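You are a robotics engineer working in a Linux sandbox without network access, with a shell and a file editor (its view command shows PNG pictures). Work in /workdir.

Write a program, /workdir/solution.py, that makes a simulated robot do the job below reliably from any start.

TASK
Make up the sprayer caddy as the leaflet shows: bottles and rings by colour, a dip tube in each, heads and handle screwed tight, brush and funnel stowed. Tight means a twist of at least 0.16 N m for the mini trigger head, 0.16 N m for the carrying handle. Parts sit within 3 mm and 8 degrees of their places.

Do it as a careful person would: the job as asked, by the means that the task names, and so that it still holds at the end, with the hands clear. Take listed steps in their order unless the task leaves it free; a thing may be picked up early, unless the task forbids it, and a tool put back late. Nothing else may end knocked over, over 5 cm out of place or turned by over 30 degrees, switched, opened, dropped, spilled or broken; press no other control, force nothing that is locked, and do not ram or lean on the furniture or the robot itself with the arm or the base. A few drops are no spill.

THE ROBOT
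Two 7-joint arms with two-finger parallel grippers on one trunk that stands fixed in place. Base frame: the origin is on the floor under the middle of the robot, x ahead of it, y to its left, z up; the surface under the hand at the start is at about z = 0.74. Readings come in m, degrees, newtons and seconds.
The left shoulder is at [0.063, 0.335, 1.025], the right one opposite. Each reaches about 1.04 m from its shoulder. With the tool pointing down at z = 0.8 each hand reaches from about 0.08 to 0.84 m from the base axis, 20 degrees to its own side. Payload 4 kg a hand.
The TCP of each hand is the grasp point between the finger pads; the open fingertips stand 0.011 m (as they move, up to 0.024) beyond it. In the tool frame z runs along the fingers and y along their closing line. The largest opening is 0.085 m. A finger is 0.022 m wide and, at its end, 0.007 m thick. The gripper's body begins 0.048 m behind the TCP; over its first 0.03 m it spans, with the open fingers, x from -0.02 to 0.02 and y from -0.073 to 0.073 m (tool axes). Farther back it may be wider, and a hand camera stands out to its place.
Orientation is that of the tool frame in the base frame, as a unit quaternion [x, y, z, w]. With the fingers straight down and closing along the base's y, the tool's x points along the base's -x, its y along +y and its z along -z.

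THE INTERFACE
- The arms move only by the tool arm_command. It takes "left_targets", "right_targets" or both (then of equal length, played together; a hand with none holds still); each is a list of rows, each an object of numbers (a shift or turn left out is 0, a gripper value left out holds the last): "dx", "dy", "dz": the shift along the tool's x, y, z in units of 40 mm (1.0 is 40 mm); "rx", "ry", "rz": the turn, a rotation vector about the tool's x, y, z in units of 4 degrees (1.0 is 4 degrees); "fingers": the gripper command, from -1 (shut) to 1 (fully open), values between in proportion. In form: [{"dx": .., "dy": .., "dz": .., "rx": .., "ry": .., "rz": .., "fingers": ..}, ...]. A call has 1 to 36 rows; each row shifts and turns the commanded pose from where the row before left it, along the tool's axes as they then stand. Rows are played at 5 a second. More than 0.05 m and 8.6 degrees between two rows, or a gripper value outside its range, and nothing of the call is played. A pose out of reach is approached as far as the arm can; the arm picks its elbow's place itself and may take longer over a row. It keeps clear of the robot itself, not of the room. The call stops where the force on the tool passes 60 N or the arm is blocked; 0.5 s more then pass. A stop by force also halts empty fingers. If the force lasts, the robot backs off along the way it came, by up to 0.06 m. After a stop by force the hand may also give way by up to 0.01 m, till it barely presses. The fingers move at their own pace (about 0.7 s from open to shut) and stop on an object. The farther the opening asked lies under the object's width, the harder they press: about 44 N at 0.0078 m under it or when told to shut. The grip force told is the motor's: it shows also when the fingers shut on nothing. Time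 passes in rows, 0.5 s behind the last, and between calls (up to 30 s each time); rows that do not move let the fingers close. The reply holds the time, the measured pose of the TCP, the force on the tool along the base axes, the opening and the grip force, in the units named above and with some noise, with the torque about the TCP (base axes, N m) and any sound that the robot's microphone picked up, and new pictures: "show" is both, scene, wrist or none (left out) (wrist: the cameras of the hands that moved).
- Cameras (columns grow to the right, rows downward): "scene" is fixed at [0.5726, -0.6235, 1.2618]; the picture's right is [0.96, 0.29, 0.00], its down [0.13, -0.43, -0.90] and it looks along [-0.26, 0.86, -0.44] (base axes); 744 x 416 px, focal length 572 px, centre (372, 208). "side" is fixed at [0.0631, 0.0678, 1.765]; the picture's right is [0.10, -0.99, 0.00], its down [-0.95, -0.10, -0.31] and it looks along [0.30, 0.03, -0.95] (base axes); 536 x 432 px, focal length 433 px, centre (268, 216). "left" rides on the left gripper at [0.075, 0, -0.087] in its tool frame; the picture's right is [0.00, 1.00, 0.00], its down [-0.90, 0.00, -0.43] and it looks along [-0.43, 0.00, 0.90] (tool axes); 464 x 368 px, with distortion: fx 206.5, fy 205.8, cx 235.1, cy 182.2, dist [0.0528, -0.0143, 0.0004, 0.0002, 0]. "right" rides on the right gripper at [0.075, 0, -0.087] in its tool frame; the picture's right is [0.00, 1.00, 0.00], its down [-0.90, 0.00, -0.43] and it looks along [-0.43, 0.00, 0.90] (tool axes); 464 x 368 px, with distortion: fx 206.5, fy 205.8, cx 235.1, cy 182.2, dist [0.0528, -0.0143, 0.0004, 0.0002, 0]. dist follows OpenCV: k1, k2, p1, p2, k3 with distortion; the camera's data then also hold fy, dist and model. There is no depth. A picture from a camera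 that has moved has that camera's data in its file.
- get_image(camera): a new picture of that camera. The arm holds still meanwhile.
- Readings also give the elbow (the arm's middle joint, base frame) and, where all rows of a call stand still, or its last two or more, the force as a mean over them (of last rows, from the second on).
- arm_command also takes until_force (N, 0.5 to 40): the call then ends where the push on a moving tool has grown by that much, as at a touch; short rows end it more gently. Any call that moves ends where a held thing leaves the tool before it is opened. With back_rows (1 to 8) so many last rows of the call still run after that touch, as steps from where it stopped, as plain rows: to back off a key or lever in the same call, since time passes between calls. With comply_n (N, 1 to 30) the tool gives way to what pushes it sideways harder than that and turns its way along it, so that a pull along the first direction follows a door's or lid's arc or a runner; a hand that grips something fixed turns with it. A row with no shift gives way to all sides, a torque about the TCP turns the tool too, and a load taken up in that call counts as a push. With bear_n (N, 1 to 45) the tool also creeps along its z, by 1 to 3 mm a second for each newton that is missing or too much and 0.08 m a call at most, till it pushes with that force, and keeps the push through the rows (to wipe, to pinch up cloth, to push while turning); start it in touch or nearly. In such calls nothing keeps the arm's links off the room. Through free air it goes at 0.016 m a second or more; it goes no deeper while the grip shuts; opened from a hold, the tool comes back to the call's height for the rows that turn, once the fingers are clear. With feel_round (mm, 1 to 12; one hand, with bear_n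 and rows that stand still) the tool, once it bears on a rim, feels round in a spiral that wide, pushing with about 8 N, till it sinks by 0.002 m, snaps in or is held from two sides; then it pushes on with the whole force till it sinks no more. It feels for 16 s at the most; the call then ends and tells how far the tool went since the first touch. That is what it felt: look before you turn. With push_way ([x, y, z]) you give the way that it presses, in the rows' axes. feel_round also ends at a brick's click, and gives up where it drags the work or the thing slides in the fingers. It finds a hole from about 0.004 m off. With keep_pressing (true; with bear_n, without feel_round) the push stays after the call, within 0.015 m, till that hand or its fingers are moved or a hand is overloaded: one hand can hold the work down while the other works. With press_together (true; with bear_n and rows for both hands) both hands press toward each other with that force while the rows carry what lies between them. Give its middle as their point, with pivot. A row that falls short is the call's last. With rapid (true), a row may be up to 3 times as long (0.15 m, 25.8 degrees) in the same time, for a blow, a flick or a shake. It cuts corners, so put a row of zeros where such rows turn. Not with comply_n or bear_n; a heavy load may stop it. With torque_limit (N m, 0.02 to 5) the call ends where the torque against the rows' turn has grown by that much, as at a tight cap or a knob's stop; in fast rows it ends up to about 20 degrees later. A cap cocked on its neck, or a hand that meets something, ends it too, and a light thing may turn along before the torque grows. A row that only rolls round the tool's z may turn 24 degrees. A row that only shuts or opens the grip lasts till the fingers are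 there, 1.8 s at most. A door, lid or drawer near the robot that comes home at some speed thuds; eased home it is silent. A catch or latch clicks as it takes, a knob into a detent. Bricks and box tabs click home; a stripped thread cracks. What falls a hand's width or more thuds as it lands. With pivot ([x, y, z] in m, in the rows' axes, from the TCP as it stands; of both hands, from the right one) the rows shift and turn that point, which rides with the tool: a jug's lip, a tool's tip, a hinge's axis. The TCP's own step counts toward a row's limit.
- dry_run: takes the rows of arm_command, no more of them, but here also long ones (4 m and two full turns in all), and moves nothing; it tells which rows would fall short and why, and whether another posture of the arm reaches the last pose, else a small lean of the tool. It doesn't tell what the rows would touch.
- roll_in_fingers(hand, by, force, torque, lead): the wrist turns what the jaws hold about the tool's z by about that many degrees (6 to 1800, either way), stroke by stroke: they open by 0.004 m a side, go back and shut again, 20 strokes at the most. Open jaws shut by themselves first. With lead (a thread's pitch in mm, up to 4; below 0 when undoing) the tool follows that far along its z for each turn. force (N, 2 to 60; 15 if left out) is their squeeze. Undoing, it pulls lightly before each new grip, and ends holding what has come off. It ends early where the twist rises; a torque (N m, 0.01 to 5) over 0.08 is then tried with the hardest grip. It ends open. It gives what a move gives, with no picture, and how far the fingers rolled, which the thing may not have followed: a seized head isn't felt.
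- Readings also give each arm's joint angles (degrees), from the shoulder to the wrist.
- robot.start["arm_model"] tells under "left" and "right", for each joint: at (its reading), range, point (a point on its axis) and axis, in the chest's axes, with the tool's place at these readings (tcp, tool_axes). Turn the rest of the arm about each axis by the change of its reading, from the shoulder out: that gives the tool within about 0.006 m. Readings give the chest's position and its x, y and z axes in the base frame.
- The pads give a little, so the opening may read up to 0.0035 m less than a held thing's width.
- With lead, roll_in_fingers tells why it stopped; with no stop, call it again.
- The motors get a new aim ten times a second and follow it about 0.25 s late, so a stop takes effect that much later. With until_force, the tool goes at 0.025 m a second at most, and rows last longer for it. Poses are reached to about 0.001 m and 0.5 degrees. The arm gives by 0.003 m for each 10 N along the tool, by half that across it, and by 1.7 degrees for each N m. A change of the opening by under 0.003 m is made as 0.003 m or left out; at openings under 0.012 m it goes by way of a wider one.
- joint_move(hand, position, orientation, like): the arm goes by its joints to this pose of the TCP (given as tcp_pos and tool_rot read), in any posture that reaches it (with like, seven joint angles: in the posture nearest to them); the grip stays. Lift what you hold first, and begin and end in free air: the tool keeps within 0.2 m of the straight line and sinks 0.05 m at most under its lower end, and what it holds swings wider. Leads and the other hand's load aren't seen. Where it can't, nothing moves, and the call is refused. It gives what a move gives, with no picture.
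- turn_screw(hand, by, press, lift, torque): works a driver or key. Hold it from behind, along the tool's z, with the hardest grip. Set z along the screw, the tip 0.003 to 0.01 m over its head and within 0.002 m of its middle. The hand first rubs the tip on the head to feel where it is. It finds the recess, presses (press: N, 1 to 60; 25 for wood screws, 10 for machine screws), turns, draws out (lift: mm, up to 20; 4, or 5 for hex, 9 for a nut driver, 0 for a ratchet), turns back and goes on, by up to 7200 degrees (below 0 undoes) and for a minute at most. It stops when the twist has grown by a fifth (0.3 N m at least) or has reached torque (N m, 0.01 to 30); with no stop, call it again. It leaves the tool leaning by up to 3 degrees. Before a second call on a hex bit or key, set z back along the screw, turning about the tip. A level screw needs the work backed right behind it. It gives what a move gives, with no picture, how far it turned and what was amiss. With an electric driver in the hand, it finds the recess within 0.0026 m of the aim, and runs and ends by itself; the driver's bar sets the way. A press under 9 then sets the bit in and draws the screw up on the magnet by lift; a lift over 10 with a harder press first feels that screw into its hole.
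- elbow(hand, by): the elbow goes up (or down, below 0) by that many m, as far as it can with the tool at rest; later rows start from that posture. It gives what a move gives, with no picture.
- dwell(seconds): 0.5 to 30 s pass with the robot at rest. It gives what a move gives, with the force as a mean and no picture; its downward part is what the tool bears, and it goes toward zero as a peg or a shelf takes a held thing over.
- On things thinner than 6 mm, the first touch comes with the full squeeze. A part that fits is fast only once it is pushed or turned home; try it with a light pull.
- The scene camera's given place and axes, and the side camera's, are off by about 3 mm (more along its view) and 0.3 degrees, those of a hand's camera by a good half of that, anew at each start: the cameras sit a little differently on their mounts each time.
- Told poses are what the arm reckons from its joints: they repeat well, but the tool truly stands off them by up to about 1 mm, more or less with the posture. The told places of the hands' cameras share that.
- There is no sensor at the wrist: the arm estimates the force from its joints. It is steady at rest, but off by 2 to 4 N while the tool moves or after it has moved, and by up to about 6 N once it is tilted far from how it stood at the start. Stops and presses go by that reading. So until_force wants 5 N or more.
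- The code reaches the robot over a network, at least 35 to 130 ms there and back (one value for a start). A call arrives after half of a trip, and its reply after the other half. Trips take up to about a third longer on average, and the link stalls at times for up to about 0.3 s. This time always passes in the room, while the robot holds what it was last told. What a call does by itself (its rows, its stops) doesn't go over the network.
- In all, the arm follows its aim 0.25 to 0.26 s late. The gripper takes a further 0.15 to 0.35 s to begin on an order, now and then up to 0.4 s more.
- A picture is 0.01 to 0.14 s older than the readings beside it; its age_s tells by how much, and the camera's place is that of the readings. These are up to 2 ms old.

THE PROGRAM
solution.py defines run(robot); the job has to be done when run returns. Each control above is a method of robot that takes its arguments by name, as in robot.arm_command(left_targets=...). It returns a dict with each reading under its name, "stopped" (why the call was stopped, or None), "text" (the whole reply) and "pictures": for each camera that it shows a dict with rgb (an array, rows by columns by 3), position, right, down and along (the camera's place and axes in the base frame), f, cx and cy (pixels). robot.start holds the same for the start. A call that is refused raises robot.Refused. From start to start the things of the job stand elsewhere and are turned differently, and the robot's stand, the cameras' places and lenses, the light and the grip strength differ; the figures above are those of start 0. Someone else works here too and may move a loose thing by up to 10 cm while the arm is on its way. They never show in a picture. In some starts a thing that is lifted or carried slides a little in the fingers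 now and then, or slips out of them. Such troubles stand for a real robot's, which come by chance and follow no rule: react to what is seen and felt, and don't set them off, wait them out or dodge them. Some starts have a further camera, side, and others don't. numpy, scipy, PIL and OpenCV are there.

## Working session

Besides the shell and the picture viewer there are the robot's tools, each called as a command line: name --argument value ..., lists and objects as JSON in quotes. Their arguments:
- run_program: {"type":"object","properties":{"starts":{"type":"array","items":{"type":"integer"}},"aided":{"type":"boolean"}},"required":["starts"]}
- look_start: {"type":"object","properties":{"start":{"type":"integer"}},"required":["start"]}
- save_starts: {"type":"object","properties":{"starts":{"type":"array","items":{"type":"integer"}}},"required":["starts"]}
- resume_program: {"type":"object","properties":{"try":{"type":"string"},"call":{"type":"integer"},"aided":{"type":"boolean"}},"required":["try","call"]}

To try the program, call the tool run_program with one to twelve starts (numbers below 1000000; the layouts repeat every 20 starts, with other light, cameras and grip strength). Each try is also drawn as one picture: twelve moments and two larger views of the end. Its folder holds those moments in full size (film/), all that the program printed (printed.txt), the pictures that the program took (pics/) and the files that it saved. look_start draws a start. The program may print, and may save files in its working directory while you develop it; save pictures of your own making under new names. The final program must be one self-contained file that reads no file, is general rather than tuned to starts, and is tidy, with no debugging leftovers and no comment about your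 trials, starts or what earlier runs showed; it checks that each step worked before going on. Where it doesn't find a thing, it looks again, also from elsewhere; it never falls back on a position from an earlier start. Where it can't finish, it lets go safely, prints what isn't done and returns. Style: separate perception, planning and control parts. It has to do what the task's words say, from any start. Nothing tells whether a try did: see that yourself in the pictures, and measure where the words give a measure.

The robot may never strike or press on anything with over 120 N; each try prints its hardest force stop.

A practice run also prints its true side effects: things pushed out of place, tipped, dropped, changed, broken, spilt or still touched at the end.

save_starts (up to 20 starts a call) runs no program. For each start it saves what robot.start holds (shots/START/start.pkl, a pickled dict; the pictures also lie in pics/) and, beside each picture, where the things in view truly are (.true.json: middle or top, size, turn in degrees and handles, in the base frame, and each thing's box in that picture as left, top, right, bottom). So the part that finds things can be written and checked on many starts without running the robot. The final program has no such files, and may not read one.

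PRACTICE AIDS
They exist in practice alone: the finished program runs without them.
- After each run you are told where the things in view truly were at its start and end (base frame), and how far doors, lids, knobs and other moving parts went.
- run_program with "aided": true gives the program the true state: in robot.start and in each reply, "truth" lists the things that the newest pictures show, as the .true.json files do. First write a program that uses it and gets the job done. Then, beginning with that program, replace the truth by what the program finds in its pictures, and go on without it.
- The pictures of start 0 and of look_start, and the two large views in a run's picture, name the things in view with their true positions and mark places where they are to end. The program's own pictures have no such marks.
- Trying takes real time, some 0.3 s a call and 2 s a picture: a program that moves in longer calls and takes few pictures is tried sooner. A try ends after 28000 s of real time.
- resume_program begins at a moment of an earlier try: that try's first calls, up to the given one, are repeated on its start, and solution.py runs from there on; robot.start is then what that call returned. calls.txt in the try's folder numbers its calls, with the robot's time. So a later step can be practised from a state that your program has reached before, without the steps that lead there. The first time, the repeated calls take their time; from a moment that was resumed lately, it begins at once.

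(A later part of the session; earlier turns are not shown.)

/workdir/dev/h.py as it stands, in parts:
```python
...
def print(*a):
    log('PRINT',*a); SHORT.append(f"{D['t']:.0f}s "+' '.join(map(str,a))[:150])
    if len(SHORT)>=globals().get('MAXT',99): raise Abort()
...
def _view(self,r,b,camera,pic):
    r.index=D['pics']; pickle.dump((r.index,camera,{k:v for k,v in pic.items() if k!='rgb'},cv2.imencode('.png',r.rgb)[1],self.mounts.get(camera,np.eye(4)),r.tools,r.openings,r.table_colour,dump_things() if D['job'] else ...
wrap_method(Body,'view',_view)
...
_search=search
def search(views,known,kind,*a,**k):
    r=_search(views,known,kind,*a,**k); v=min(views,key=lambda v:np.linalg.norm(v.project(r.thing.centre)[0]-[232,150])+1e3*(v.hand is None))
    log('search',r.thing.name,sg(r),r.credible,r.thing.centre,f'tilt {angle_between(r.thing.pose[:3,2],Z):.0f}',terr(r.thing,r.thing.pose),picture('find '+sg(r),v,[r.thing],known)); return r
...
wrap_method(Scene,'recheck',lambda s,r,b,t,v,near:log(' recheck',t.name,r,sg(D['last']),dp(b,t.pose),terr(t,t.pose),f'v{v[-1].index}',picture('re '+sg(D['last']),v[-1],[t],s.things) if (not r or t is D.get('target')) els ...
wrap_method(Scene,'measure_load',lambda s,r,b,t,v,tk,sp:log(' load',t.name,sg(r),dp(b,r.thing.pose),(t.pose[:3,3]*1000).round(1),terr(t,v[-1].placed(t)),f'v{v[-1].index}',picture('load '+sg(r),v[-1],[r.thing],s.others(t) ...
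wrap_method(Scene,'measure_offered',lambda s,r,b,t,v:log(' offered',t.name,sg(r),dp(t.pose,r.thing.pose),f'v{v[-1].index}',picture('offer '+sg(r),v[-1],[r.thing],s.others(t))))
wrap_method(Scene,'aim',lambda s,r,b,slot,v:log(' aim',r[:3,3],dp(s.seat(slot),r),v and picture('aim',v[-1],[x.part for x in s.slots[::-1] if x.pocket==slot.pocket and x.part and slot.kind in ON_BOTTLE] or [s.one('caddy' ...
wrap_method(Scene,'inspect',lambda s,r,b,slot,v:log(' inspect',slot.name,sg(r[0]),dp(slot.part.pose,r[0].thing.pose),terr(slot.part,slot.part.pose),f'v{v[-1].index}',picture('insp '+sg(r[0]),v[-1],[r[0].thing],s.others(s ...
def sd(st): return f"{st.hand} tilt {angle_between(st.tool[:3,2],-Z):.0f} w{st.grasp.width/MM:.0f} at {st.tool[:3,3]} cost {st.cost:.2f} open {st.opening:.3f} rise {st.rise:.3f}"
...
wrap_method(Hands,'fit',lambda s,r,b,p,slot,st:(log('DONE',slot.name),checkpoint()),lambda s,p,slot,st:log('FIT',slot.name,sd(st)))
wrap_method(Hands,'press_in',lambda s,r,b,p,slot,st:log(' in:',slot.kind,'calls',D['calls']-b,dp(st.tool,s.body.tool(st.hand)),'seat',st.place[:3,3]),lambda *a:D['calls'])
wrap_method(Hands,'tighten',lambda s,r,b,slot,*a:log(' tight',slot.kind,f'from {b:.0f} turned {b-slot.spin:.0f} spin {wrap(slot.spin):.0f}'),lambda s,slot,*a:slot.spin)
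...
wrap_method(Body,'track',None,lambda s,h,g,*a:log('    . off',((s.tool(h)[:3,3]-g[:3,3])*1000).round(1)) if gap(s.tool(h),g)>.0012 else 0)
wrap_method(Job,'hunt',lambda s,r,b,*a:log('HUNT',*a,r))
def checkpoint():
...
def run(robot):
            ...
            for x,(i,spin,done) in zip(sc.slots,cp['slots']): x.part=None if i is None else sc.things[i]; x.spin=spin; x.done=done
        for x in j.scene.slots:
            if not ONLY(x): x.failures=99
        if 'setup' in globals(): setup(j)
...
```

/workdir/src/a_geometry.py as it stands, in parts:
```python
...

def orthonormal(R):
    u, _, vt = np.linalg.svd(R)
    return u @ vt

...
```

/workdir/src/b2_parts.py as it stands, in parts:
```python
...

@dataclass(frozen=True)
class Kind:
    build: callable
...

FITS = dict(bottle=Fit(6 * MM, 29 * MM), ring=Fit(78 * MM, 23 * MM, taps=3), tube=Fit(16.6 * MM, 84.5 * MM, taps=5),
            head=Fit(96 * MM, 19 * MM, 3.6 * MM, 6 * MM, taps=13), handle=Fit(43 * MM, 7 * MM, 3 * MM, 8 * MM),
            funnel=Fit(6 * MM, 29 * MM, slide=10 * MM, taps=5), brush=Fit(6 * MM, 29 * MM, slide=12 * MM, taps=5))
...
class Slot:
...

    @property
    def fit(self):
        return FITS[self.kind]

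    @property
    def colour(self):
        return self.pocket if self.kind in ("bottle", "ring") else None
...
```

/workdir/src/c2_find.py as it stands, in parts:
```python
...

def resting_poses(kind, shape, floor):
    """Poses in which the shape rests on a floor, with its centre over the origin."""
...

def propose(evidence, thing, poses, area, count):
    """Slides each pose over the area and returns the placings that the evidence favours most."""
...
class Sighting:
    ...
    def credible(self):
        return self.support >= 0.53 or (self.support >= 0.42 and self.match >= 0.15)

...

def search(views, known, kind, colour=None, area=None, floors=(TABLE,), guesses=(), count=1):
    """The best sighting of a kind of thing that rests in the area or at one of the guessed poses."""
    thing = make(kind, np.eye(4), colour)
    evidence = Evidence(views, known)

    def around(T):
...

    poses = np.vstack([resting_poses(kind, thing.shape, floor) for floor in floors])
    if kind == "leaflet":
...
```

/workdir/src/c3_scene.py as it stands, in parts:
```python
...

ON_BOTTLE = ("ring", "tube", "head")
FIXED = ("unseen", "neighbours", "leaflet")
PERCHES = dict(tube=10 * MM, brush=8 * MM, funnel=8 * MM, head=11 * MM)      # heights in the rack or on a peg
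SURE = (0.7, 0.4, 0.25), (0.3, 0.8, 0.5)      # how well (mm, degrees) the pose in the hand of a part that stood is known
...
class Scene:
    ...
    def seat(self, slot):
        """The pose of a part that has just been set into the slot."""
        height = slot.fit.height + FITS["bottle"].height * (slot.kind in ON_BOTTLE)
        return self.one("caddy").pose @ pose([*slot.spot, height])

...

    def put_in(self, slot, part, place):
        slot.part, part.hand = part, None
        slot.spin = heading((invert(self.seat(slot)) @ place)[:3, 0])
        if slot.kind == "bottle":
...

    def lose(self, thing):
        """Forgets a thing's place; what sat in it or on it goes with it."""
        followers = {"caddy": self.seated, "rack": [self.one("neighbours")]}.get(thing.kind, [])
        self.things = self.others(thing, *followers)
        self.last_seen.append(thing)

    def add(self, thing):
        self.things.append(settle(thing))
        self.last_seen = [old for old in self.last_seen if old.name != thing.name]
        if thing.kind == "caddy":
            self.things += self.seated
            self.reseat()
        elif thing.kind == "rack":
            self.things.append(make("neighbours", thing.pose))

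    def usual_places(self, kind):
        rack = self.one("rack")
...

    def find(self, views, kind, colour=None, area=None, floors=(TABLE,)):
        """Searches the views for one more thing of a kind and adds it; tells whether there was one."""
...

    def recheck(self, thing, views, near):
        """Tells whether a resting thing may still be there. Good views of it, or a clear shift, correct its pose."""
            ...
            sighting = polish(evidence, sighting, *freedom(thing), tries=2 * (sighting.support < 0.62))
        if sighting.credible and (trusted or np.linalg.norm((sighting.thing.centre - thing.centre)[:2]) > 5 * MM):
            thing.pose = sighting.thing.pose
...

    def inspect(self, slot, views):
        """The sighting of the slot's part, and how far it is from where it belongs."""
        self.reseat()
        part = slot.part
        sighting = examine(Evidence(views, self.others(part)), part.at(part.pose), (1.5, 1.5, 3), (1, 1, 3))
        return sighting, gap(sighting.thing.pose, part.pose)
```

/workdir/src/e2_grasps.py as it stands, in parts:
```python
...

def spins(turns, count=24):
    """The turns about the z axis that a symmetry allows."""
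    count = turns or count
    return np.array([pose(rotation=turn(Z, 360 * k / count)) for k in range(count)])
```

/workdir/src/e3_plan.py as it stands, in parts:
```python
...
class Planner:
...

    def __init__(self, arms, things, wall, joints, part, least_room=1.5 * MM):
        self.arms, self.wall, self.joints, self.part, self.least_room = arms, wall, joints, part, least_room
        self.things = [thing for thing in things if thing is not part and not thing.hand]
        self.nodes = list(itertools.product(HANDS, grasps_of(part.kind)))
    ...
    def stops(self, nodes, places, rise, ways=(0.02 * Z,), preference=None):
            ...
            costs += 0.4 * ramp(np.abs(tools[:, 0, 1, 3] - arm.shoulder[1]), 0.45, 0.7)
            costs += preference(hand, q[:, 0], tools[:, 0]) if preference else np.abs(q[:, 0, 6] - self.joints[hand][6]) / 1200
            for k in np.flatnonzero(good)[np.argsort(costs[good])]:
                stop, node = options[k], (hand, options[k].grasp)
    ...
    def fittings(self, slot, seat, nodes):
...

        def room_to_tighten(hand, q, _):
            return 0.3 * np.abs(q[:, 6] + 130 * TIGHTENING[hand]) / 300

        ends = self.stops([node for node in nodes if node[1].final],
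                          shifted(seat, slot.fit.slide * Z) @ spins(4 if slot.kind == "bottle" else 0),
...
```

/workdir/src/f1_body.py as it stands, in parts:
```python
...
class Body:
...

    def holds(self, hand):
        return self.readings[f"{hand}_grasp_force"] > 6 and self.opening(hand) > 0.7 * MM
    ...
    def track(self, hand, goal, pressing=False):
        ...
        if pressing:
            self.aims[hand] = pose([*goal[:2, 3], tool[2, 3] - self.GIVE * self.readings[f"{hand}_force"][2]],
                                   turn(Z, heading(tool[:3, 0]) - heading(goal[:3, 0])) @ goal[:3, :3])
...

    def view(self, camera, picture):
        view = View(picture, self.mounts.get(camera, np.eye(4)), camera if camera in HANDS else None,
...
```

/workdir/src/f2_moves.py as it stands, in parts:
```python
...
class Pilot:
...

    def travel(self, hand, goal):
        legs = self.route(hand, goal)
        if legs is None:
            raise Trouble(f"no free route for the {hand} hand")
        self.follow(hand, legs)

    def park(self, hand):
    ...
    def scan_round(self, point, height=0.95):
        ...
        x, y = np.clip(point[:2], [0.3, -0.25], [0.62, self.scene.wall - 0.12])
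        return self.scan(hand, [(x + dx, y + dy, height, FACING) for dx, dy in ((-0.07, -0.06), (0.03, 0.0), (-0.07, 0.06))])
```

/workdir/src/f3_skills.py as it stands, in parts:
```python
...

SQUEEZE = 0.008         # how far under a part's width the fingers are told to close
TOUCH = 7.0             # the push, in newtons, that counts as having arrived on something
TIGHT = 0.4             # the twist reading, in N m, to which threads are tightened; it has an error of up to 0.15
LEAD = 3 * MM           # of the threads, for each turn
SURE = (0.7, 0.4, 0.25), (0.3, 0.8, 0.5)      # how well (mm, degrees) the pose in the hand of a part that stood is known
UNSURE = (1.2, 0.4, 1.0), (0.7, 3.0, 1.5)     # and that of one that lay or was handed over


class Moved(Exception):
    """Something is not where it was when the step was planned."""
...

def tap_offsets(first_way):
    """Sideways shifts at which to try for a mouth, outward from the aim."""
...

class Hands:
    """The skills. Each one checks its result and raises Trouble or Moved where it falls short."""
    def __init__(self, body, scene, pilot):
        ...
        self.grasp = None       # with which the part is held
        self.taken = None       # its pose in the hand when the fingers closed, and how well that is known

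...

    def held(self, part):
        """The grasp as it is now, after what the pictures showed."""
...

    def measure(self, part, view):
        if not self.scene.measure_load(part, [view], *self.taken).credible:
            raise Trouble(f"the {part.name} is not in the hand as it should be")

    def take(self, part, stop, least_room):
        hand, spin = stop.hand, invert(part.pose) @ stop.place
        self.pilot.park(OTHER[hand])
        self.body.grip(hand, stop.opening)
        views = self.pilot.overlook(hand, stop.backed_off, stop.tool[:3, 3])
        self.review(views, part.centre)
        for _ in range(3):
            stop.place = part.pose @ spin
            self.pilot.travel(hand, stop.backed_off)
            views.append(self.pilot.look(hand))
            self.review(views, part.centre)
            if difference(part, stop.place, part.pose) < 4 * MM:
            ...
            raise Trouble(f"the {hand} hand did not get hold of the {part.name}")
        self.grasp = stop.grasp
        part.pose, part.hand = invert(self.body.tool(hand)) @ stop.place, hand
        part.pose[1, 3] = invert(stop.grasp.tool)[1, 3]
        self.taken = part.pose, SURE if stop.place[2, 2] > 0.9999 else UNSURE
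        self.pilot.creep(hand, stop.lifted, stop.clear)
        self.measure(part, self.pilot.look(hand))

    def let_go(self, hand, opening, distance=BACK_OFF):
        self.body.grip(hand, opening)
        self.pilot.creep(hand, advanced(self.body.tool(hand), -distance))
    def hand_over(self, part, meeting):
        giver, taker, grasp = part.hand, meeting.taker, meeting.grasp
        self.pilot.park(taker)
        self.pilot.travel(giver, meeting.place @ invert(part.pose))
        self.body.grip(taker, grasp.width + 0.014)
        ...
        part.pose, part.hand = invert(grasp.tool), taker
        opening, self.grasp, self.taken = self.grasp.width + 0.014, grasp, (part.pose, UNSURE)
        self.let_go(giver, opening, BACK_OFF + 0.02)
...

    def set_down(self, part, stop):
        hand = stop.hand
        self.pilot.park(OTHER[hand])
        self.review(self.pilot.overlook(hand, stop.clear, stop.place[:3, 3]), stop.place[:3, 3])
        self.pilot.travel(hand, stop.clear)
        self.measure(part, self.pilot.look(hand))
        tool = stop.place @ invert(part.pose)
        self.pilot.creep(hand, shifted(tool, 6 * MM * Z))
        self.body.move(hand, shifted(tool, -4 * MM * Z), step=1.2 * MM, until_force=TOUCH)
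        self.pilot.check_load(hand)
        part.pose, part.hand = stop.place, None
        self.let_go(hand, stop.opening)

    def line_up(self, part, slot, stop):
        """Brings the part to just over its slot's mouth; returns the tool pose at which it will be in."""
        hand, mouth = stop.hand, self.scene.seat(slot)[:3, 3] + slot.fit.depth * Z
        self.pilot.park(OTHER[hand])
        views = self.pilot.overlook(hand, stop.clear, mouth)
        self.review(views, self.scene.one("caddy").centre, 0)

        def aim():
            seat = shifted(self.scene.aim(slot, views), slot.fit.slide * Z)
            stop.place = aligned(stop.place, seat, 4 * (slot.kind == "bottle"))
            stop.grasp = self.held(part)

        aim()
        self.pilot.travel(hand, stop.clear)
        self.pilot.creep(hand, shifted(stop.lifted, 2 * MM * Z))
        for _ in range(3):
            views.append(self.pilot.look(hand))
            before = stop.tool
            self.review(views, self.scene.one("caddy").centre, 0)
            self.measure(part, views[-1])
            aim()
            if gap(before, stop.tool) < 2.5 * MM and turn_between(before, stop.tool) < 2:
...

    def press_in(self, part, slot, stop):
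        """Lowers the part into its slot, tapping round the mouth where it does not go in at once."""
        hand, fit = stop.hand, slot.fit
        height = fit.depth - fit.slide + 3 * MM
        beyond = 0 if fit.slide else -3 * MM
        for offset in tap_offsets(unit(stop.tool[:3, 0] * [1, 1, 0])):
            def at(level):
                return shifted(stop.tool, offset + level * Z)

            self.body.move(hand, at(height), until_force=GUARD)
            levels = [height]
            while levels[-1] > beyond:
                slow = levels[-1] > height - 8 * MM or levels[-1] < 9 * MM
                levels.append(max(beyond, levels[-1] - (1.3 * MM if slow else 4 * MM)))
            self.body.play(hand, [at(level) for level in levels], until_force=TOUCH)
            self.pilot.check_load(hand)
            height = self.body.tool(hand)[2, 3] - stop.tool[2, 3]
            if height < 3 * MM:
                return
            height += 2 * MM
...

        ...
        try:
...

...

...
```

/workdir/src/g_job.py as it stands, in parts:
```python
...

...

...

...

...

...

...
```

```bash
cd /workdir && python3 - <<'EOF'
def sub(f,a,b,n=1):
    s=open(f).read(); assert s.count(a)>=1,(f,a); open(f,'w').write(s.replace(a,b) if n==0 else s.replace(a,b,n))
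def cut(f,a,b,new):
    s=open(f).read(); i=s.index(a); j=s.index(b,i) if b else len(s); open(f,'w').write(s[:i]+new+s[j:])

f='src/b2_parts.py'
sub(f,'''@dataclass(frozen=True)
class Fit:''','''@lru_cache(maxsize=1)
def made_up_shape(parts):
    """The caddy with parts in it, each given by its kind, colour, place and spin. Only the colour codes keep their tones."""
    solids, marks = [], []
    for kind, colour, place, spin in (("caddy", None, (0, 0, 0), 0), *parts):
        shape = shape_of(kind, colour)
        for face in shape.faces:
            corners = carry(pose(place, turn(Z, spin)), face.corners) / MM
            (solids if face in shape.solids else marks).append(Solid(corners, face.tone if colour or kind == "caddy" else None))
    return Shape(solids, marks, 9)


@dataclass(frozen=True)
class Fit:''')
sub(f,"handle=Fit(43 * MM, 7 * MM, 3 * MM, 8 * MM)","handle=Fit(41 * MM, 9 * MM, 5 * MM, 6 * MM)")

f='src/c2_find.py'
cut(f,"def resting_poses(","def propose(",'''def resting_poses(thing, floor, askew):
    """Poses in which the thing rests on a floor or, if askew, leans at any angle, with its centre over the origin."""
    shape, turns, ups = thing.shape, KINDS[thing.kind].turns, KINDS[thing.kind].ups
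    if askew:
        ups = spread_directions(20) if turns else [turn(Y, angle) @ Z for angle in range(0, 181, 20)]
    poses = []
    for up in ups:
        period = 360 if abs(up[2]) < 0.999 else 360 / turns if turns else 1
        step = np.clip(np.degrees(0.008 / shape.radius) * (1.7 if thing.kind == "head" or askew else 1), 3, 30)
        for yaw in np.arange(0, period, step):
            R = turn(Z, yaw) @ swing(up, Z)
            poses.append(pose([*-(R @ shape.centre)[:2], floor - (shape.corners @ R[2]).min()], R))
    return np.array(poses)


''')
sub(f,'''def search(views, known, kind, colour=None, area=None, floors=(TABLE,), guesses=(), count=1):
    """The best sighting of a kind of thing that rests in the area or at one of the guessed poses."""
    thing = make(kind, np.eye(4), colour)
    evidence = Evidence(views, known)
''','''def search(views, known, thing, area, floors, guesses=(), askew=False):
    """The best sighting of a thing that rests on one of the floors in the area, or at one of the guessed poses."""
    kind, evidence = thing.kind, Evidence(views, known)
    count = 2 if askew or kind in ("leaflet", "rack", "board") else 1
''')
sub(f,"resting_poses(kind, thing.shape, floor)","resting_poses(thing, floor, askew)")

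f='src/c3_scene.py'
sub(f,'''    def put_in(self, slot, part, place):''','''    def made_up(self, place):
        """The caddy together with what has been put in, as one thing."""
        parts = [(slot.kind, slot.colour, (*slot.spot, slot.height - slot.fit.thread * slot.done), slot.spin)
                 for slot in self.slots if slot.part]
        return Thing("caddy", made_up_shape(tuple(parts)), place)

    def put_in(self, slot, part, place):''')
sub(f,'''        height = slot.fit.height + FITS["bottle"].height * (slot.kind in ON_BOTTLE)
        return self.one("caddy").pose @ pose([*slot.spot, height])''','''        return self.one("caddy").pose @ pose([*slot.spot, slot.height])''')
sub(f,'''ON_BOTTLE = ("ring", "tube", "head")
''','')
sub(f,'''        slot.part, part.hand = part, None
''','''        slot.part, slot.wound, part.hand = part, 0.0, None
''')
cut(f,"    def lose(","    def usual_places(",'''    def lose(self, thing):
        """Forgets a thing's place; the parts in the caddy go with it."""
        self.things = self.others(thing, *self.seated * (thing.kind == "caddy"))
        self.last_seen.append(thing)

    def add(self, thing):
        self.things.append(settle(make(thing.kind, thing.pose, thing.colour)))
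        if thing.kind == "caddy":
            self.things += self.seated
            self.reseat()
        elif thing.kind == "rack" and not self.one("neighbours"):
            self.things.append(make("neighbours", thing.pose))

''')
cut(f,"    def find(","    def recheck(",'''    def find(self, views, kind, colour=None, area=None, fallen=False):
        """Searches the views for one more thing of a kind, and adds it if the sighting that is returned is credible.

        A fallen thing may have come to rest on others, at any angle, or in one of its own slots.
        """
        thing = self.made_up(np.eye(4)) if kind == "caddy" else make(kind, np.eye(4), colour)
        guesses, floors = list(self.usual_places(kind)), [TABLE + 4 * MM * (kind == "head")]
        if fallen and self.one("caddy"):
            floors += [TABLE + height for height in (0.035, 0.06, 0.085, 0.11)]
            guesses += [self.seat(slot) for slot in self.slots if (slot.kind, slot.colour, slot.part) == (kind, colour, None)]
        for place in self.usual_places(kind) if kind != "funnel" else ():
            sighting = examine(Evidence(views, self.things), thing.at(place), (3, 3, 0.7), 0.01)
            if sighting.credible:
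                break
        else:
            sighting = search(views, self.things, thing, self.area() if area is None else area, floors, guesses, fallen)
        if sighting.credible:
            self.add(sighting.thing)
        return sighting

''')
sub(f,'''        if sighting.credible and (trusted or np.linalg.norm((sighting.thing.centre - thing.centre)[:2]) > 5 * MM):''','''        if sighting.in_sight and not sighting.credible and thing.kind == "caddy":
            sighting = examine(Evidence(views, self.others(thing, *self.seated)), self.made_up(thing.pose), *freedom(thing))
        shift = carry(sighting.thing.pose, thing.shape.centre) - thing.centre
        if sighting.credible and (trusted or np.linalg.norm(shift[:2]) > 5 * MM):''')
cut(f,"    def inspect(",None,'''    def inspect(self, slot, views):
        """Tells whether the slot's part is seen where it belongs. Of a screwed part, it also measures the spin."""
        self.reseat()
        part, evidence = slot.part, Evidence(views, self.others(slot.part))
        spread = (1.5, 1.5, 2), (1.5, 1.5, 8 if slot.fit.thread else 2)
        sighting = examine(evidence, part.at(part.pose), *spread)
        if slot.fit.thread and sighting.support < 0.55:
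            sighting = max((examine(evidence, part.at(part.pose @ spin), *spread) for spin in spins(0)), key=lambda s: s.support)
        found = sighting.thing.pose
        if slot.fit.thread and sighting.credible:
            slot.spin = heading((invert(self.seat(slot)) @ found)[:3, 0])
            self.reseat()
        return sighting.support > 0.45 and gap(found, part.pose) < 4 * MM and angle_between(found[:3, 2], Z) < 7
''')
f='src/c2_find.py'
sub(f,'''        return self.support >= 0.53 or (self.support >= 0.42 and self.match >= 0.15)''','''        least = 0.3 if self.thing.kind == "leaflet" else 0.42 if self.match >= 0.15 else 0.53
        return self.support >= least''')
f='src/b2_parts.py'
sub(f,'''    @property
    def spot(self):''','''    @property
    def height(self):
        return self.fit.height + FITS["bottle"].height * (self.kind in ON_BOTTLE)

    @property
    def spot(self):''')
sub(f,'''FITS = dict(bottle''','''ON_BOTTLE = ("ring", "tube", "head")
LEAD = 3 * MM           # of the threads, for each turn
FITS = dict(bottle''')
s=open('src/e2_grasps.py').read(); i=s.index("\n\ndef spins("); open('src/e2_grasps.py','w').write(s[:i]); 
sub('src/a_geometry.py','''def orthonormal(R):''',s[i+2:]+'''

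def orthonormal(R):''')

f='src/e3_plan.py'
sub(f,'''    def __init__(self, arms, things, wall, joints, part, least_room=1.5 * MM):
        self.arms, self.wall, self.joints, self.part, self.least_room = arms, wall, joints, part, least_room
''','''    def __init__(self, arms, things, wall, joints, part, least_room=1.5 * MM, misses=()):
        self.arms, self.wall, self.joints, self.part, self.least_room = arms, wall, joints, part, least_room
        self.misses = misses        # tool poses at which a step has failed
''')
sub(f,'''            costs += preference(hand, q[:, 0], tools[:, 0]) if preference else np.abs(q[:, 0, 6] - self.joints[hand][6]) / 1200
''','''            costs += preference(options, q[:, 0]) if preference else np.abs(q[:, 0, 6] - self.joints[hand][6]) / 1200
            for miss in self.misses:
                alike = np.einsum("nij,ij->n", tools[:, 0, :3, :3], miss[:3, :3]) > 1 + 2 * np.cos(np.radians(25))
                costs += 0.3 * alike * (np.linalg.norm(tools[:, 0, :3, 3] - miss[:3, 3], axis=1) < 0.025)
''')
cut(f,"        def room_to_tighten(","        ends = self.stops(",'''        def room_to_tighten(options, q):
            """The last joint should have far to go, and a nozzle should end up turned away from the holes."""
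            costs = np.abs(q[:, 6] + 130 * TIGHTENING[options[0].hand]) / 1000
            if slot.kind == "head":
                nozzles = np.array([heading(stop.place[:3, 0]) for stop in options]) - 360 * slot.fit.thread / LEAD - 25
                hole = np.array(BRUSH_HOLE if slot.spot[1] > 0 else FUNNEL_HOLE) * MM
                costs += 0.4 * ramp(np.abs(wrap(nozzles - heading(seat[:3, :2] @ (hole - slot.spot)))), 100, 50)
            return costs

''')

f='src/f1_body.py'
sub(f,'''    def holds(self, hand):''','''    def push(self, hand):
        return self.readings[f"{hand}_force"][2]

    def holds(self, hand):''')
sub(f,'''self.GIVE * self.readings[f"{hand}_force"][2]],''','''self.GIVE * self.push(hand)],''')
sub(f,'''    def view(self, camera, picture):''','''    def relax(self, hand):
        """Ends a push or a twist."""
        self.move(hand, self.tool(hand))

    def view(self, camera, picture):''')

f='src/f2_moves.py'
sub(f,'''    def travel(self, hand, goal):
        legs = self.route(hand, goal)
''','''    def travel(self, hand, goal):
        legs = self.route(hand, goal)
        if legs is None and self.posture(hand).lowest(self.body.tool(hand)) < OPEN_AIR:
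            self.creep(hand, shifted(self.body.tool(hand), 0.04 * Z))
            legs = self.route(hand, goal)
''')
sub(f,'''        return self.scan(hand, [(x + dx''','''        return self.scan(hand, [(x + dx''')

f='src/f3_skills.py'
cut(f,"SQUEEZE =","class Moved",'''SQUEEZE = 0.008         # how far under a part's width the fingers are told to close
TOUCH = 7.0             # the push, in newtons, that counts as having arrived on something
HOLD_DOWN = 18.0        # the push that keeps the caddy from turning along with a tight thread
TIGHT = 0.4             # the twist reading, in N m, to which threads are tightened; it has an error of up to 0.2


''')
cut(f,"def tap_offsets(","class Hands",'''def tap_offsets(first_way, done, count):
    """Sideways shifts at which to try for a mouth: the aim itself, then on outward from where the last tries ended."""
    circles = ((0.8 * MM, 6), (1.55 * MM, 12), (2.3 * MM, 12))
    offsets = [radius * turn(Z, 360 * (k // 2) / n + 180 * (k % 2)) @ first_way for radius, n in circles for k in range(n)]
    first = done - done // count
    return [np.zeros(3)] + [offsets[(first + k) % len(offsets)] for k in range(count - 1)]


''')
cut(f,"        self.taken = None","    def held(",'''        self.hold = None
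        self.doubts = 0         # how often that hold has given reason to take the part anew
        self.target = None      # the stop that a hand is working at
        self.misses = []        # the tool poses of those at which it has failed

    def planner(self, part, least_room=1.5 * MM):
        return Planner(self.body.arms, self.scene.things, self.scene.wall,
                       {hand: self.body.joints(hand) for hand in HANDS}, part, least_room, self.misses)

''')
cut(f,"    def measure(","        views = self.pilot.overlook(hand, stop.backed_off",'''    def measure(self, part, view):
        before = part.pose
        if self.scene.measure_load(part, view, self.hold).support <= Hold.LEAST_SUPPORT:
            self.doubts += 1
            raise Trouble(f"the {part.name} is not in the hand as it should be")
        if part.kind == "ring" and angle_between(before[:3, 2], part.pose[:3, 2]) > 8:
            self.doubts += 2
            raise Trouble(f"the {part.name} has tipped in the fingers")

    def grip_resting(self, part, stop, least_room):
        """Closes a hand on a resting part, and looks at it on the way."""
        hand, spin, self.target = stop.hand, invert(part.pose) @ stop.place, stop
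        self.pilot.park(OTHER[hand])
        self.body.grip(hand, stop.opening)
''')
cut(f,"        self.grasp = stop.grasp\n","        self.pilot.creep(hand, stop.lifted, stop.clear)",'''        self.grasp = stop.grasp

    def take(self, part, stop, least_room):
        hand = stop.hand
        self.grip_resting(part, stop, least_room)
        part.pose, part.hand = invert(self.body.tool(hand)) @ stop.place, hand
        part.pose[1, 3] = invert(stop.grasp.tool)[1, 3]
        self.hold, self.doubts = Hold(part.pose, SURE if stop.place[2, 2] > 0.9999 else UNSURE), 0
''')
sub(f,"opening, self.grasp, self.taken = self.grasp.width + 0.014, grasp, (part.pose, UNSURE)","opening, self.grasp, self.hold, self.doubts = self.grasp.width + 0.014, grasp, Hold(part.pose, UNSURE), 0")
sub(f,'''        giver, taker, grasp = part.hand, meeting.taker, meeting.grasp
''','''        giver, taker, grasp = part.hand, meeting.taker, meeting.grasp
        self.doubts += 1
''')
cut(f,"    def set_down(","    def line_up(",'''    def set_down(self, part, stop):
        hand, self.target = stop.hand, stop
        self.pilot.park(OTHER[hand])
        self.review(self.pilot.overlook(hand, stop.clear, stop.place[:3, 3]), stop.place[:3, 3])
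        self.pilot.travel(hand, stop.clear)
        self.scene.measure_load(part, self.pilot.look(hand), self.hold)
        tool = stop.place @ invert(part.pose)
        self.pilot.creep(hand, shifted(tool, 8 * MM * Z))
        self.body.move(hand, shifted(tool, -5 * MM * Z), step=1.2 * MM, until_force=TOUCH)
        self.pilot.check_load(hand)
        part.pose, part.hand = stop.place, None
        self.let_go(hand, stop.opening)

    def put_away(self, part):
        """Leaves a held part on the table: in a steady pose if there is a way to, or else as it hangs."""
        hand, planner = part.hand, self.planner(part, 0.0)
        stop = cheapest(stop for stops in planner.set_downs([(hand, self.held(part))]) for stop in stops.values())
        self.doubts += 1
        if stop and self.doubts < 6:
            return self.set_down(part, stop)
        tool, spot = self.body.tool(hand), planner.free_spots(1)[0]
        tool = shifted(tool, [*(spot - carry(tool, part.centre))[:2], TABLE - self.posture_floor(hand)])
        self.pilot.park(OTHER[hand])
        self.pilot.travel(hand, shifted(tool, 0.03 * Z))
        self.body.move(hand, shifted(tool, -0.01 * Z), step=1.5 * MM, until_force=TOUCH)
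        self.release(part)
        self.let_go(hand, min(WIDEST, self.body.opening(hand) + 0.02))

    def release(self, part):
        """Notes that a part has left the hand for a place that is still to be found."""
        part.pose, part.hand = self.body.tool(part.hand) @ part.pose, None
        self.scene.lose(part)

''')
sub(f,"TABLE - self.posture_floor(hand)","TABLE - self.pilot.posture(hand).lowest(tool)")
cut(f,"    def press_in(","    def free_turn(",'''    def press_in(self, part, slot, stop):
        """Lowers the part into its slot, tapping round the mouth where it does not go in at once; False if it never does."""
        hand, fit = stop.hand, slot.fit
        height = fit.depth - fit.slide + 3 * MM
        beyond = 0 if fit.slide else -3 * MM
        for offset in tap_offsets(unit(stop.tool[:3, 0] * [1, 1, 0]), slot.taps, fit.taps):
            levels = [height]
            while levels[-1] > beyond:
                slow = levels[-1] > height - 8 * MM or levels[-1] < 9 * MM
                levels.append(max(beyond, levels[-1] - (1.3 * MM if slow else 4 * MM)))
            poses = [shifted(stop.tool, offset + level * Z) for level in levels]
            self.body.move(hand, poses[0], until_force=GUARD)
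            self.body.play(hand, poses, until_force=TOUCH)
            self.pilot.check_load(hand)
            height = self.body.tool(hand)[2, 3] - stop.tool[2, 3]
            if height < fit.slack:
                return True
            slot.taps += 1
            height += 2 * MM
            self.body.move(hand, shifted(self.body.tool(hand), 2 * MM * Z))
        return False

    def sits_square(self, part, stop):
        """Whether a part that has met its slot's rim has kept its pose in the fingers."""
        before = part.pose
        self.scene.measure_load(part, self.pilot.look(stop.hand), self.hold)
        square = angle_between(before[:3, 2], part.pose[:3, 2]) < 8
        self.doubts += not square
        return square

    def fit(self, part, slot, stop):
        hand, taps, self.target = stop.hand, slot.taps, stop
        self.line_up(part, slot, stop)
        if not (self.press_in(part, slot, stop) and (slot.taps == taps or slot.kind != "ring" or self.sits_square(part, stop))):
            self.doubts += 1
            self.pilot.creep(hand, stop.lifted, stop.clear)
            raise Trouble(f"the {slot.name} does not go in")
        place = self.body.tool(hand) @ part.pose
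        self.scene.put_in(slot, part, place)
        self.finish(slot, stop, place[:3, 3])

    def finish(self, slot, stop, axis_point):
        """Tightens the part if it has a thread, lets go of it and sees whether it sits as it should."""
        hand = stop.hand
        try:
            if slot.fit.thread:
                self.tighten(slot, hand, axis_point)
            slot.done = True
        finally:
            self.body.relax(hand)
            self.let_go(hand, stop.opening)
        views, caddy = [self.pilot.look(hand)], self.scene.one("caddy")
        self.review(views, caddy.centre, 0)
        if not self.scene.inspect(slot, views) and not slot.fit.thread:
            views = self.pilot.scan_round(slot.part.centre)
            self.review(views, caddy.centre, 0)
            if not self.scene.inspect(slot, views):
                self.scene.lose(slot.part)
                slot.part, slot.done = None, False
                raise Trouble(f"the {slot.name} does not sit as it should")

    def retighten(self, slot):
        """Takes hold of a part that has been left loose on its thread, and goes on."""
        part = slot.part
        views = self.pilot.scan_round(part.centre, part.centre[2] + 0.12)
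        self.review(views, self.scene.one("caddy").centre, 0)
        self.scene.inspect(slot, views)
        planner = self.planner(part)
        stop = cheapest(planner.stops([node for node in planner.nodes if node[1].final], [part.pose], 5 * MM).values())
        if not stop:
            raise Trouble(f"no way to get hold of the {slot.name}")
        self.grip_resting(part, stop, 1.5 * MM)
        self.finish(slot, stop, stop.place[:3, 3])

''')
sub(f,'''        tool = self.body.tool(hand)
        tool = pose([*axis_point[:2], tool[2, 3]], swing(tool[:3, 2], -Z) @ tool[:3, :3])
''','''        tool = self.body.tool(hand)
        tool = pose([*axis_point[:2], tool[2, 3]], swing(tool[:3, 2], -Z) @ tool[:3, :3])
        self.body.relax(hand)
''')
cut(f,"    def tighten(",None,'''    def tighten(self, slot, hand, axis_point):
        """Screws the slot's part down until the twist stays well over that of its free turning.

        It runs down in long strokes. The last of the way goes in small steps, while the hand holds the caddy down.
        """
        whole, idle, high, wary_until = 360 * slot.fit.thread / LEAD, [], 0, 0.0
        if slot.wound:
            self.body.rest(hand)
            idle.append(self.body.twist(hand))
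        while high < 2:
            if slot.wound > whole + 400:
                raise Trouble(f"the {slot.name} does not get tight")
            free, run_down = self.free_turn(hand, axis_point, -1, 250), whole - 60 - slot.wound
            if free < 20:
                self.regrip(hand, axis_point)
                continue
            if run_down > 5 and slot.wound >= wary_until:
                angle = self.wind(hand, axis_point, min(free, run_down, 250 if idle else 40), 7.5, bear_n=12, torque_limit=0.35)
                stopped = bool(self.body.readings["stopped"])
                idle += [self.body.twist(hand)] * (not idle or not stopped)
                wary_until = slot.wound + angle + 60 * stopped
            else:
                if self.body.push(hand) < HOLD_DOWN - 7:
                    self.body.play(hand, [], still=4, bear_n=HOLD_DOWN)
                step = 3 if high else 5 if self.body.twist(hand) - np.median(idle) > 0.2 else 10
                angle = self.wind(hand, axis_point, step, 4, bear_n=HOLD_DOWN)
            slot.wound += angle
            slot.spin -= angle
            high = high + 1 if self.body.twist(hand) - np.median(idle) > TIGHT else 0
''')

f='src/g_job.py'
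sub(f,"PATIENCE = 6 ","PATIENCE = 8 ")
cut(f,"    def find_all(","    def survey(",'''    def find_all(self, views, kind, colour=None, **where):
        """Searches the views for what is wanted of a kind; if they fall short, returns the best false trail."""
        while self.wanted(kind, colour) > 0:
            sighting = self.scene.find(views, kind, colour, **where)
            if not sighting.credible:
                return sighting
        return None

''')
sub(f,"        unseen = scene.things.pop()\n","        scene.things.remove(scene.one(\"unseen\"))\n")
cut(f,"    def hunt(","    def choose(",'''    def hunt(self, kind, colour):
        """Looks for what is missing: round where it was last, all over the table, and closely at what looked most like it."""
        scene = self.scene

        def look_round(point, reach, fallen):
            views, area = self.pilot.scan_round(point), scene.area(point, reach)
            if self.find_all(views, kind, colour, area=area) and fallen:
                self.find_all(views, kind, colour, area=scene.area(point, 0.1), fallen=True)

        for old in [thing for thing in scene.last_seen if (thing.kind, thing.colour) == (kind, colour)]:
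            if self.wanted(kind, colour) > 0:
                look_round(old.centre, 0.16, kind in FITS)
        if self.wanted(kind, colour) > 0:
            trail = self.find_all(self.pilot.scan_table(), kind, colour)
            if trail and trail.in_sight:
                look_round(trail.thing.centre, 0.08, kind in FITS)
        if self.wanted(kind, colour) <= 0:
            scene.last_seen = [thing for thing in scene.last_seen if (thing.kind, thing.colour) != (kind, colour)]

    def catch_up(self):
        """Looks for what has gone from its place, so that the hands can keep clear of it."""
        while news := [thing for thing in self.scene.last_seen if thing not in self.sought]:
            self.sought += [thing for thing in news if thing.name == news[0].name]
            self.hunt(news[0].kind, news[0].colour)
        if not self.scene.one("caddy"):
            self.hunt("caddy", None)
        if not self.scene.one("caddy"):
            raise Trouble("the caddy is nowhere to be seen")

''')
sub(f,'''        self.hands = Hands(self.body, self.scene, self.pilot)
''','''        self.hands = Hands(self.body, self.scene, self.pilot)
        self.slot = None        # the one that is being worked on
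        self.sought = []        # lost things that have been looked for
''')
cut(f,"    def carry_on(",None,'''    def carry_on(self, slot, part):
        """Takes a held part one step nearer to its slot. One that is held badly is put down, to be taken anew."""
        for least_room in (1.5 * MM, 0.0) if self.hands.doubts < 2 else ():
            step = self.hands.planner(part, least_room).plan(slot, self.scene.seat(slot), self.hands.held(part)).step
            if isinstance(step, Meeting):
                return self.hands.hand_over(part, step)
            if step:
                return self.hands.fit(part, slot, step) if step.in_slot else self.hands.set_down(part, step)
        slot.failures += 0.5
        return self.hands.put_away(part)

    def advance(self, slots):
        """One step towards filling one of the slots, which are all of a kind."""
        part = self.scene.load("left") or self.scene.load("right")
        if not part:
            slots = sorted(slots, key=lambda slot: (not slot.part, slot.failures))
            self.slot = slots[0]
        self.catch_up()
        if part:
            return self.carry_on(self.slot, part)
        if self.slot.part:
            return self.hands.retighten(self.slot)
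        if not self.scene.loose(self.slot.kind, self.slot.colour):
            self.hunt(self.slot.kind, self.slot.colour)
        plan, self.slot, part, least_room = self.choose(slots)
        return self.hands.take(part, plan.start, least_room)

    def recover(self):
        """Sorts out what the hands hold after a step that failed, and looks whether things still stand as they did."""
        target, self.hands.target = self.hands.target, None
        for hand in HANDS:
            self.body.rest(hand)
            if self.scene.load(hand) and not self.body.holds(hand):
                self.hands.release(self.scene.load(hand))
                target = None
            elif self.body.holds(hand) and not self.scene.load(hand):
                self.hands.let_go(hand, min(WIDEST, self.body.opening(hand) + 0.014))
        if target:
            self.hands.misses.append(target.tool)
            if not self.scene.load(target.hand):
                self.scene.review(self.pilot.scan_round(target.tool[:3, 3]), target.tool[:3, 3], 0.1)

    def attempt(self, step, *arguments):
        """Runs a step and returns how much of a failure it was, from 0 to 1."""
        try:
            step(*arguments)
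            return 0.0
        except Moved as moved:
            print(f"Not where it was: {moved}.")
            return 0.5
        except Exception as trouble:
            print(f"Trouble: {trouble}.")
            if step != self.recover:
                self.attempt(self.recover)
            return 1.0

    def open_slots(self, kind):
        """The slots of a kind that are still worth a try and have all that goes under them."""
        slots = self.scene.slots
        return [slot for k, slot in enumerate(slots) if slot.kind == kind and not slot.done and slot.failures < self.PATIENCE
                and all(other.done for other in slots[:k] if slot.pocket and other.pocket == slot.pocket)]

    def empty_hands(self):
        for hand, _ in itertools.product(HANDS, range(7)):
            if self.scene.load(hand):
                self.attempt(self.hands.put_away, self.scene.load(hand))

    def run(self):
        self.attempt(self.survey)
        for kind in FITS:
            while slots := self.open_slots(kind):
                failure = self.attempt(self.advance, slots)
                self.slot.failures += failure
                if self.slot.failures >= self.PATIENCE:
                    self.empty_hands()
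        for hand in HANDS:
            self.attempt(self.pilot.park, hand)
        undone = [slot.name for slot in self.scene.slots if not slot.done]
        print("Not done: " + ", ".join(undone) + "." if undone else "The caddy is made up.")


def run(robot):
    cv2.setNumThreads(1)
    Job(robot).run()
''')

f='dev/h.py'
sub(f,"def search(views,known,kind,*a,**k):\n    r=_search(views,known,kind,*a,**k)","def search(views,known,thing,*a,**k):\n    r=_search(views,known,thing,*a,**k)")
cut(f,"wrap_method(Scene,'measure_load'","wrap_method(Scene,'measure_offered'","""wrap_method(Scene,'measure_load',lambda s,r,b,t,v,h:log(' load',t.name,sg(r),dp(b[0],r.thing.pose),(t.pose[:3,3]*1000).round(1),terr(t,v.placed(t)),f'v{v.index}','SLID'*(h.pose is not b[0]),f'px{v.shift(t.at(b[1],t.hand),t):.1f}',picture('load '+sg(r),v,[r.thing],s.others(t))),lambda s,t,v,h:(h.pose,t.pose.copy()))
""")
cut(f,"wrap_method(Scene,'inspect'","def sd(","""wrap_method(Scene,'inspect',lambda s,r,b,slot,v:log(' inspect',slot.name,r,sg(D['last']),dp(slot.part.pose,D['last'].thing.pose),terr(slot.part,slot.part.pose),f'v{v[-1].index}',picture('insp '+sg(D['last']),v[-1],[D['last'].thing],s.others(slot.part))))
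wrap_method(Hands,'put_away',None,lambda s,p:log('PUTAWAY',p.name))
wrap_method(Hands,'retighten',None,lambda s,slot:log('RETIGHTEN',slot.name))
""")
sub(f,"log(' in:',slot.kind,'calls'","log(' in:',slot.kind,r,'calls'")
sub(f,"log('HUNT',*a,r)","log('HUNT',*a,s.wanted(*a))")
sub(f,"    log('PRINT',*a); SHORT","    e=sys.exc_info()[1]\n    if e and not isinstance(e,(Trouble,Moved)): log(traceback.format_exc()); SHORT.append(traceback.format_exc()[-500:])\n    log('PRINT',*a); SHORT")
sub(f,"r.table_colour,dump_things() if D['job'] else [])","r.table_colour,dump_things() if D['job'] else [])")
sub(f,"        for x in j.scene.slots:\n","        if 'ONLY0' in globals(): globals()['ONLY']=ONLY0(j)\n        for x in j.scene.slots:\n")
EOF
python3 dev/mk.py h.py && python3 -m pyflakes solution.py 2>/dev/null | head; python3 -c "import ast;ast.parse(open('/workdir/solution.py').read())"; cat dev/t8.py | head -60; grep -h CHECKPOINT runs/023_start{0,4,6}/log.txt | awk '{printf "%s ",$NF}'
```

```text
from dv import *
def settle(t):
    low=carry(t.pose,t.shape.corners)[:,2].min()
    if low<TABLE or (t.kind!='head' and low<TABLE+.003): t.pose=shifted(t.pose,(TABLE-low)*Z)
    return t
def world(s):
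    yw,T=pickle.load(open(f'/workdir/dev/world{s}.pkl','rb')); things=[settle(make(k,p,c)) for k,p,c in T]; S=load(s)[0]['start']
    rack=things[2]
    things.append(Thing('fixture',Shape([Solid(box((60,450),(-300,-70),(0,125))),Solid(box((330,600),(-500,-170),(0,300)))]),rack.pose))
    return yw,things,{h:Arm(S['arm_model'][h],S) for h in HANDS}
DBG={}
def desc(st):
    T=st.place@st.grasp.tool; return f"{angle_between(T[:3,2],-Z):.0f}°w{st.grasp.width/MM:.0f}"
def sim(s,routes=True,kinds=None):
    yw,things,arms=world(s); caddy=things[0]; out=[]
    P={h:Posture(arms[h].solve(PARKED[h])[0][0],PARKED[h],WIDEST) for h in HANDS}; nj=[0,0]
    def space(h,other=None):
        o=other or P[OTHER[h]]; return Space(arms[h],[t for t in things if not t.hand]+o.bodies(),yw,np.vstack([arms[OTHER[h]].balls(o.joints)[0],arms[OTHER[h]].trunk]))
    def go(h,goal,what):
        if routes:
            sp=space(h); r=Router(sp,P[h],goal).find()
            if r is None: out.append(f'NOROUTE({what})'); sp.things=[t.at(t.pose) for t in sp.things]; DBG.setdefault('r',[]).append((sp,Posture(P[h].joints,P[h].tool,P[h].opening,P[h].load and P[h].load.at(P[h].load.pose,h)),goal))
            else: nj[any(l.joints is not None for l in r)]+=1
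        setp(h,goal)
    def setp(h,goal): P[h].tool=goal; P[h].joints=arms[h].solve(goal)[0][0]
    def park(h,goals):
        T=PARKED[h]
        if gap(P[h].tool,T)>.001: go(h,T,'park')
    slots=[Slot(k,c) for k in('bottle','ring','tube','head') for c in POCKETS]+[Slot(k) for k in('handle','funnel','brush')]; used=set(); bottles={}
    J=lambda:{h:P[h].joints for h in HANDS}
    for kind in FITS:
      todo=[x for x in slots if x.kind==kind]; t0=time.time(); out.append(f'| {kind}')
      while todo:
        opts=[]
        for det in (False,True):
         for slot in todo if kind in('bottle','ring') else todo[:1]:
          seat=(bottles[slot.pocket].pose@pose([0,0,slot.fit.height]) if kind in('ring','tube','head') else caddy.pose@pose([*slot.spot,slot.fit.height]))
          for part in [t for t in things if t.kind==kind and t.colour==slot.colour and t not in used]:
            if kinds and kind not in kinds: opts.append((0,slot,seat,part,None)); break
            pl=Planner(arms,things,yw,J(),part); plan=pl.plan(slot,seat,detours=det)
            opts.append((plan.cost,slot,seat,part,plan)); 
            if plan.cost<(2.4 if kind=='head' else 0.8): break
          if opts[-1][0]<0.8: break
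         if min(o[0] for o in opts)<3.5: break
        c,slot,seat,part,plan=min(opts,key=lambda o:o[0]); todo.remove(slot); used.add(part)
        if plan is None: pass
        elif plan.start is None:
            pl=Planner(arms,[t.at(t.pose) for t in things if t is not part],yw,J(),part.at(part.pose)); DBG[kind]=pl,slot,seat; out.append(f'NOPLAN({len(pl.picks(pl.nodes,part.pose))},{len(pl.fittings(slot,seat,pl.nodes))})')
        else:
          txt=f'{c:.1f}'
          for _ in range(3):
            a=plan.start; h=a.hand; park(OTHER[h],[a.backed_off]); P[h].opening=a.opening; go(h,a.backed_off,'pick'); setp(h,a.clear); P[h].opening=a.grasp.width
            part.hand=h; part.pose=invert(a.grasp.tool); P[h].load=part; g=a.grasp; txt+=f'{h[0]}{desc(a)}'
            for _ in range(3):
                b=Planner(arms,things,yw,J(),part).plan(slot,seat,g).step
                if not isinstance(b,Meeting): break
                park(b.taker,[b.place@g.tool]); go(h,b.place@g.tool,'give'); P[b.taker].opening=b.grasp.width+.014; go(b.taker,advanced(b.place@b.grasp.tool,-BACK_OFF),'take'); setp(b.taker,b.place@b.grasp.tool)
                P[h].load=None; P[h].opening=g.width+.014; setp(h,advanced(P[h].tool,-BACK_OFF-.02)); g=b.grasp; part.hand=b.taker; part.pose=invert(g.tool); P[b.taker].load=part; P[b.taker].opening=g.width; park(h,[P[b.taker].tool]); h=b.taker; txt+=f'>{h[0]}'
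            if b is None: txt+='LOST'; P[h].load=None; break
            park(OTHER[h],[b.clear]); go(h,b.clear,'place'); setp(h,b.backed_off); P[h].opening=b.opening; P[h].load=None; txt+='' if b.way[2]>.015 else 's'
41 71 106 134 161 212 238 268 320 347 374 401 428 40 73 101 128 157 193 229 279 306 333 359 385 412 482 610 775 40 68 95 122 151 223 255 379 487 513 539 568 597 680 
```

```bash
cd /workdir && python3 - <<'EOF'
def sub(f,a,b,n=1):
    s=open(f).read(); assert s.count(a)>=1,(f,a); open(f,'w').write(s.replace(a,b) if n==0 else s.replace(a,b,n))
def cut(f,a,b,new):
    s=open(f).read(); i=s.index(a); j=s.index(b,i) if b else len(s); open(f,'w').write(s[:i]+new+s[j:])
f='src/f3_skills.py'
cut(f,"    def put_away(","    def release(",'''    def put_away(self, part):
        """Leaves a held part on the table in a steady pose; failing that as it hangs, and failing that on what is under it."""
        self.doubts += 1
        hand, planner = part.hand, self.planner(part, 0.0)
        if self.doubts < 6:
            stop = cheapest(stop for stops in planner.set_downs([(hand, self.held(part))]) for stop in stops.values())
            if stop:
                return self.set_down(part, stop)
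        tool = self.body.tool(hand)
        tool = shifted(tool, (TABLE - self.pilot.posture(hand).lowest(tool)) * Z)
        if self.doubts < 8:
            tool = shifted(tool, (planner.free_spots(1)[0] - carry(tool, part.centre)) * [1, 1, 0])
            self.pilot.park(OTHER[hand])
            self.pilot.travel(hand, shifted(tool, 0.03 * Z))
        self.body.move(hand, shifted(tool, -0.01 * Z), step=1.5 * MM, until_force=TOUCH)
        self.release(part)
        return self.let_go(hand, min(WIDEST, self.body.opening(hand) + 0.02))

''')
f='src/g_job.py'
sub(f,"hand, _ in itertools.product(HANDS, range(7))","hand, _ in itertools.product(HANDS, range(10))")
sub(f,'''scene.things.remove(scene.one("unseen"))''','''scene.things = scene.others(scene.one("unseen"))''')
sub(f,'''        self.attempt(self.survey)
''','''        if self.attempt(self.survey):
            self.attempt(self.survey)
''')
sub(f,'''                failure = self.attempt(self.advance, slots)
                self.slot.failures += failure
''','''                failure = self.attempt(self.advance, slots)
                for slot in [self.slot] if self.slot in slots else slots:
                    slot.failures += failure
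''')
EOF
cat > dev/cfg.py <<'EOF'
RESUME=None; MAXT=8
ONLY=lambda x: x.pocket=='green' or x.kind=='handle'
def setup(j):
    if abs(j.body.tool('left')[1,3]-0.3977)<.0005:
        f=Hands.tighten
        def g(s,slot,h,p):
            f(s,slot,h,p)
            for k in range(14):
                if s.free_turn(h,p,-1,30)<10: s.regrip(h,p); s.body.play(h,[],still=4,bear_n=25)
                s.wind(h,p,5,4,bear_n=25)
                if s.body.twist(h)>1.5: break
        Hands.tighten=g
EOF
python3 dev/mk.py h.py
```

```text
(no output)
```

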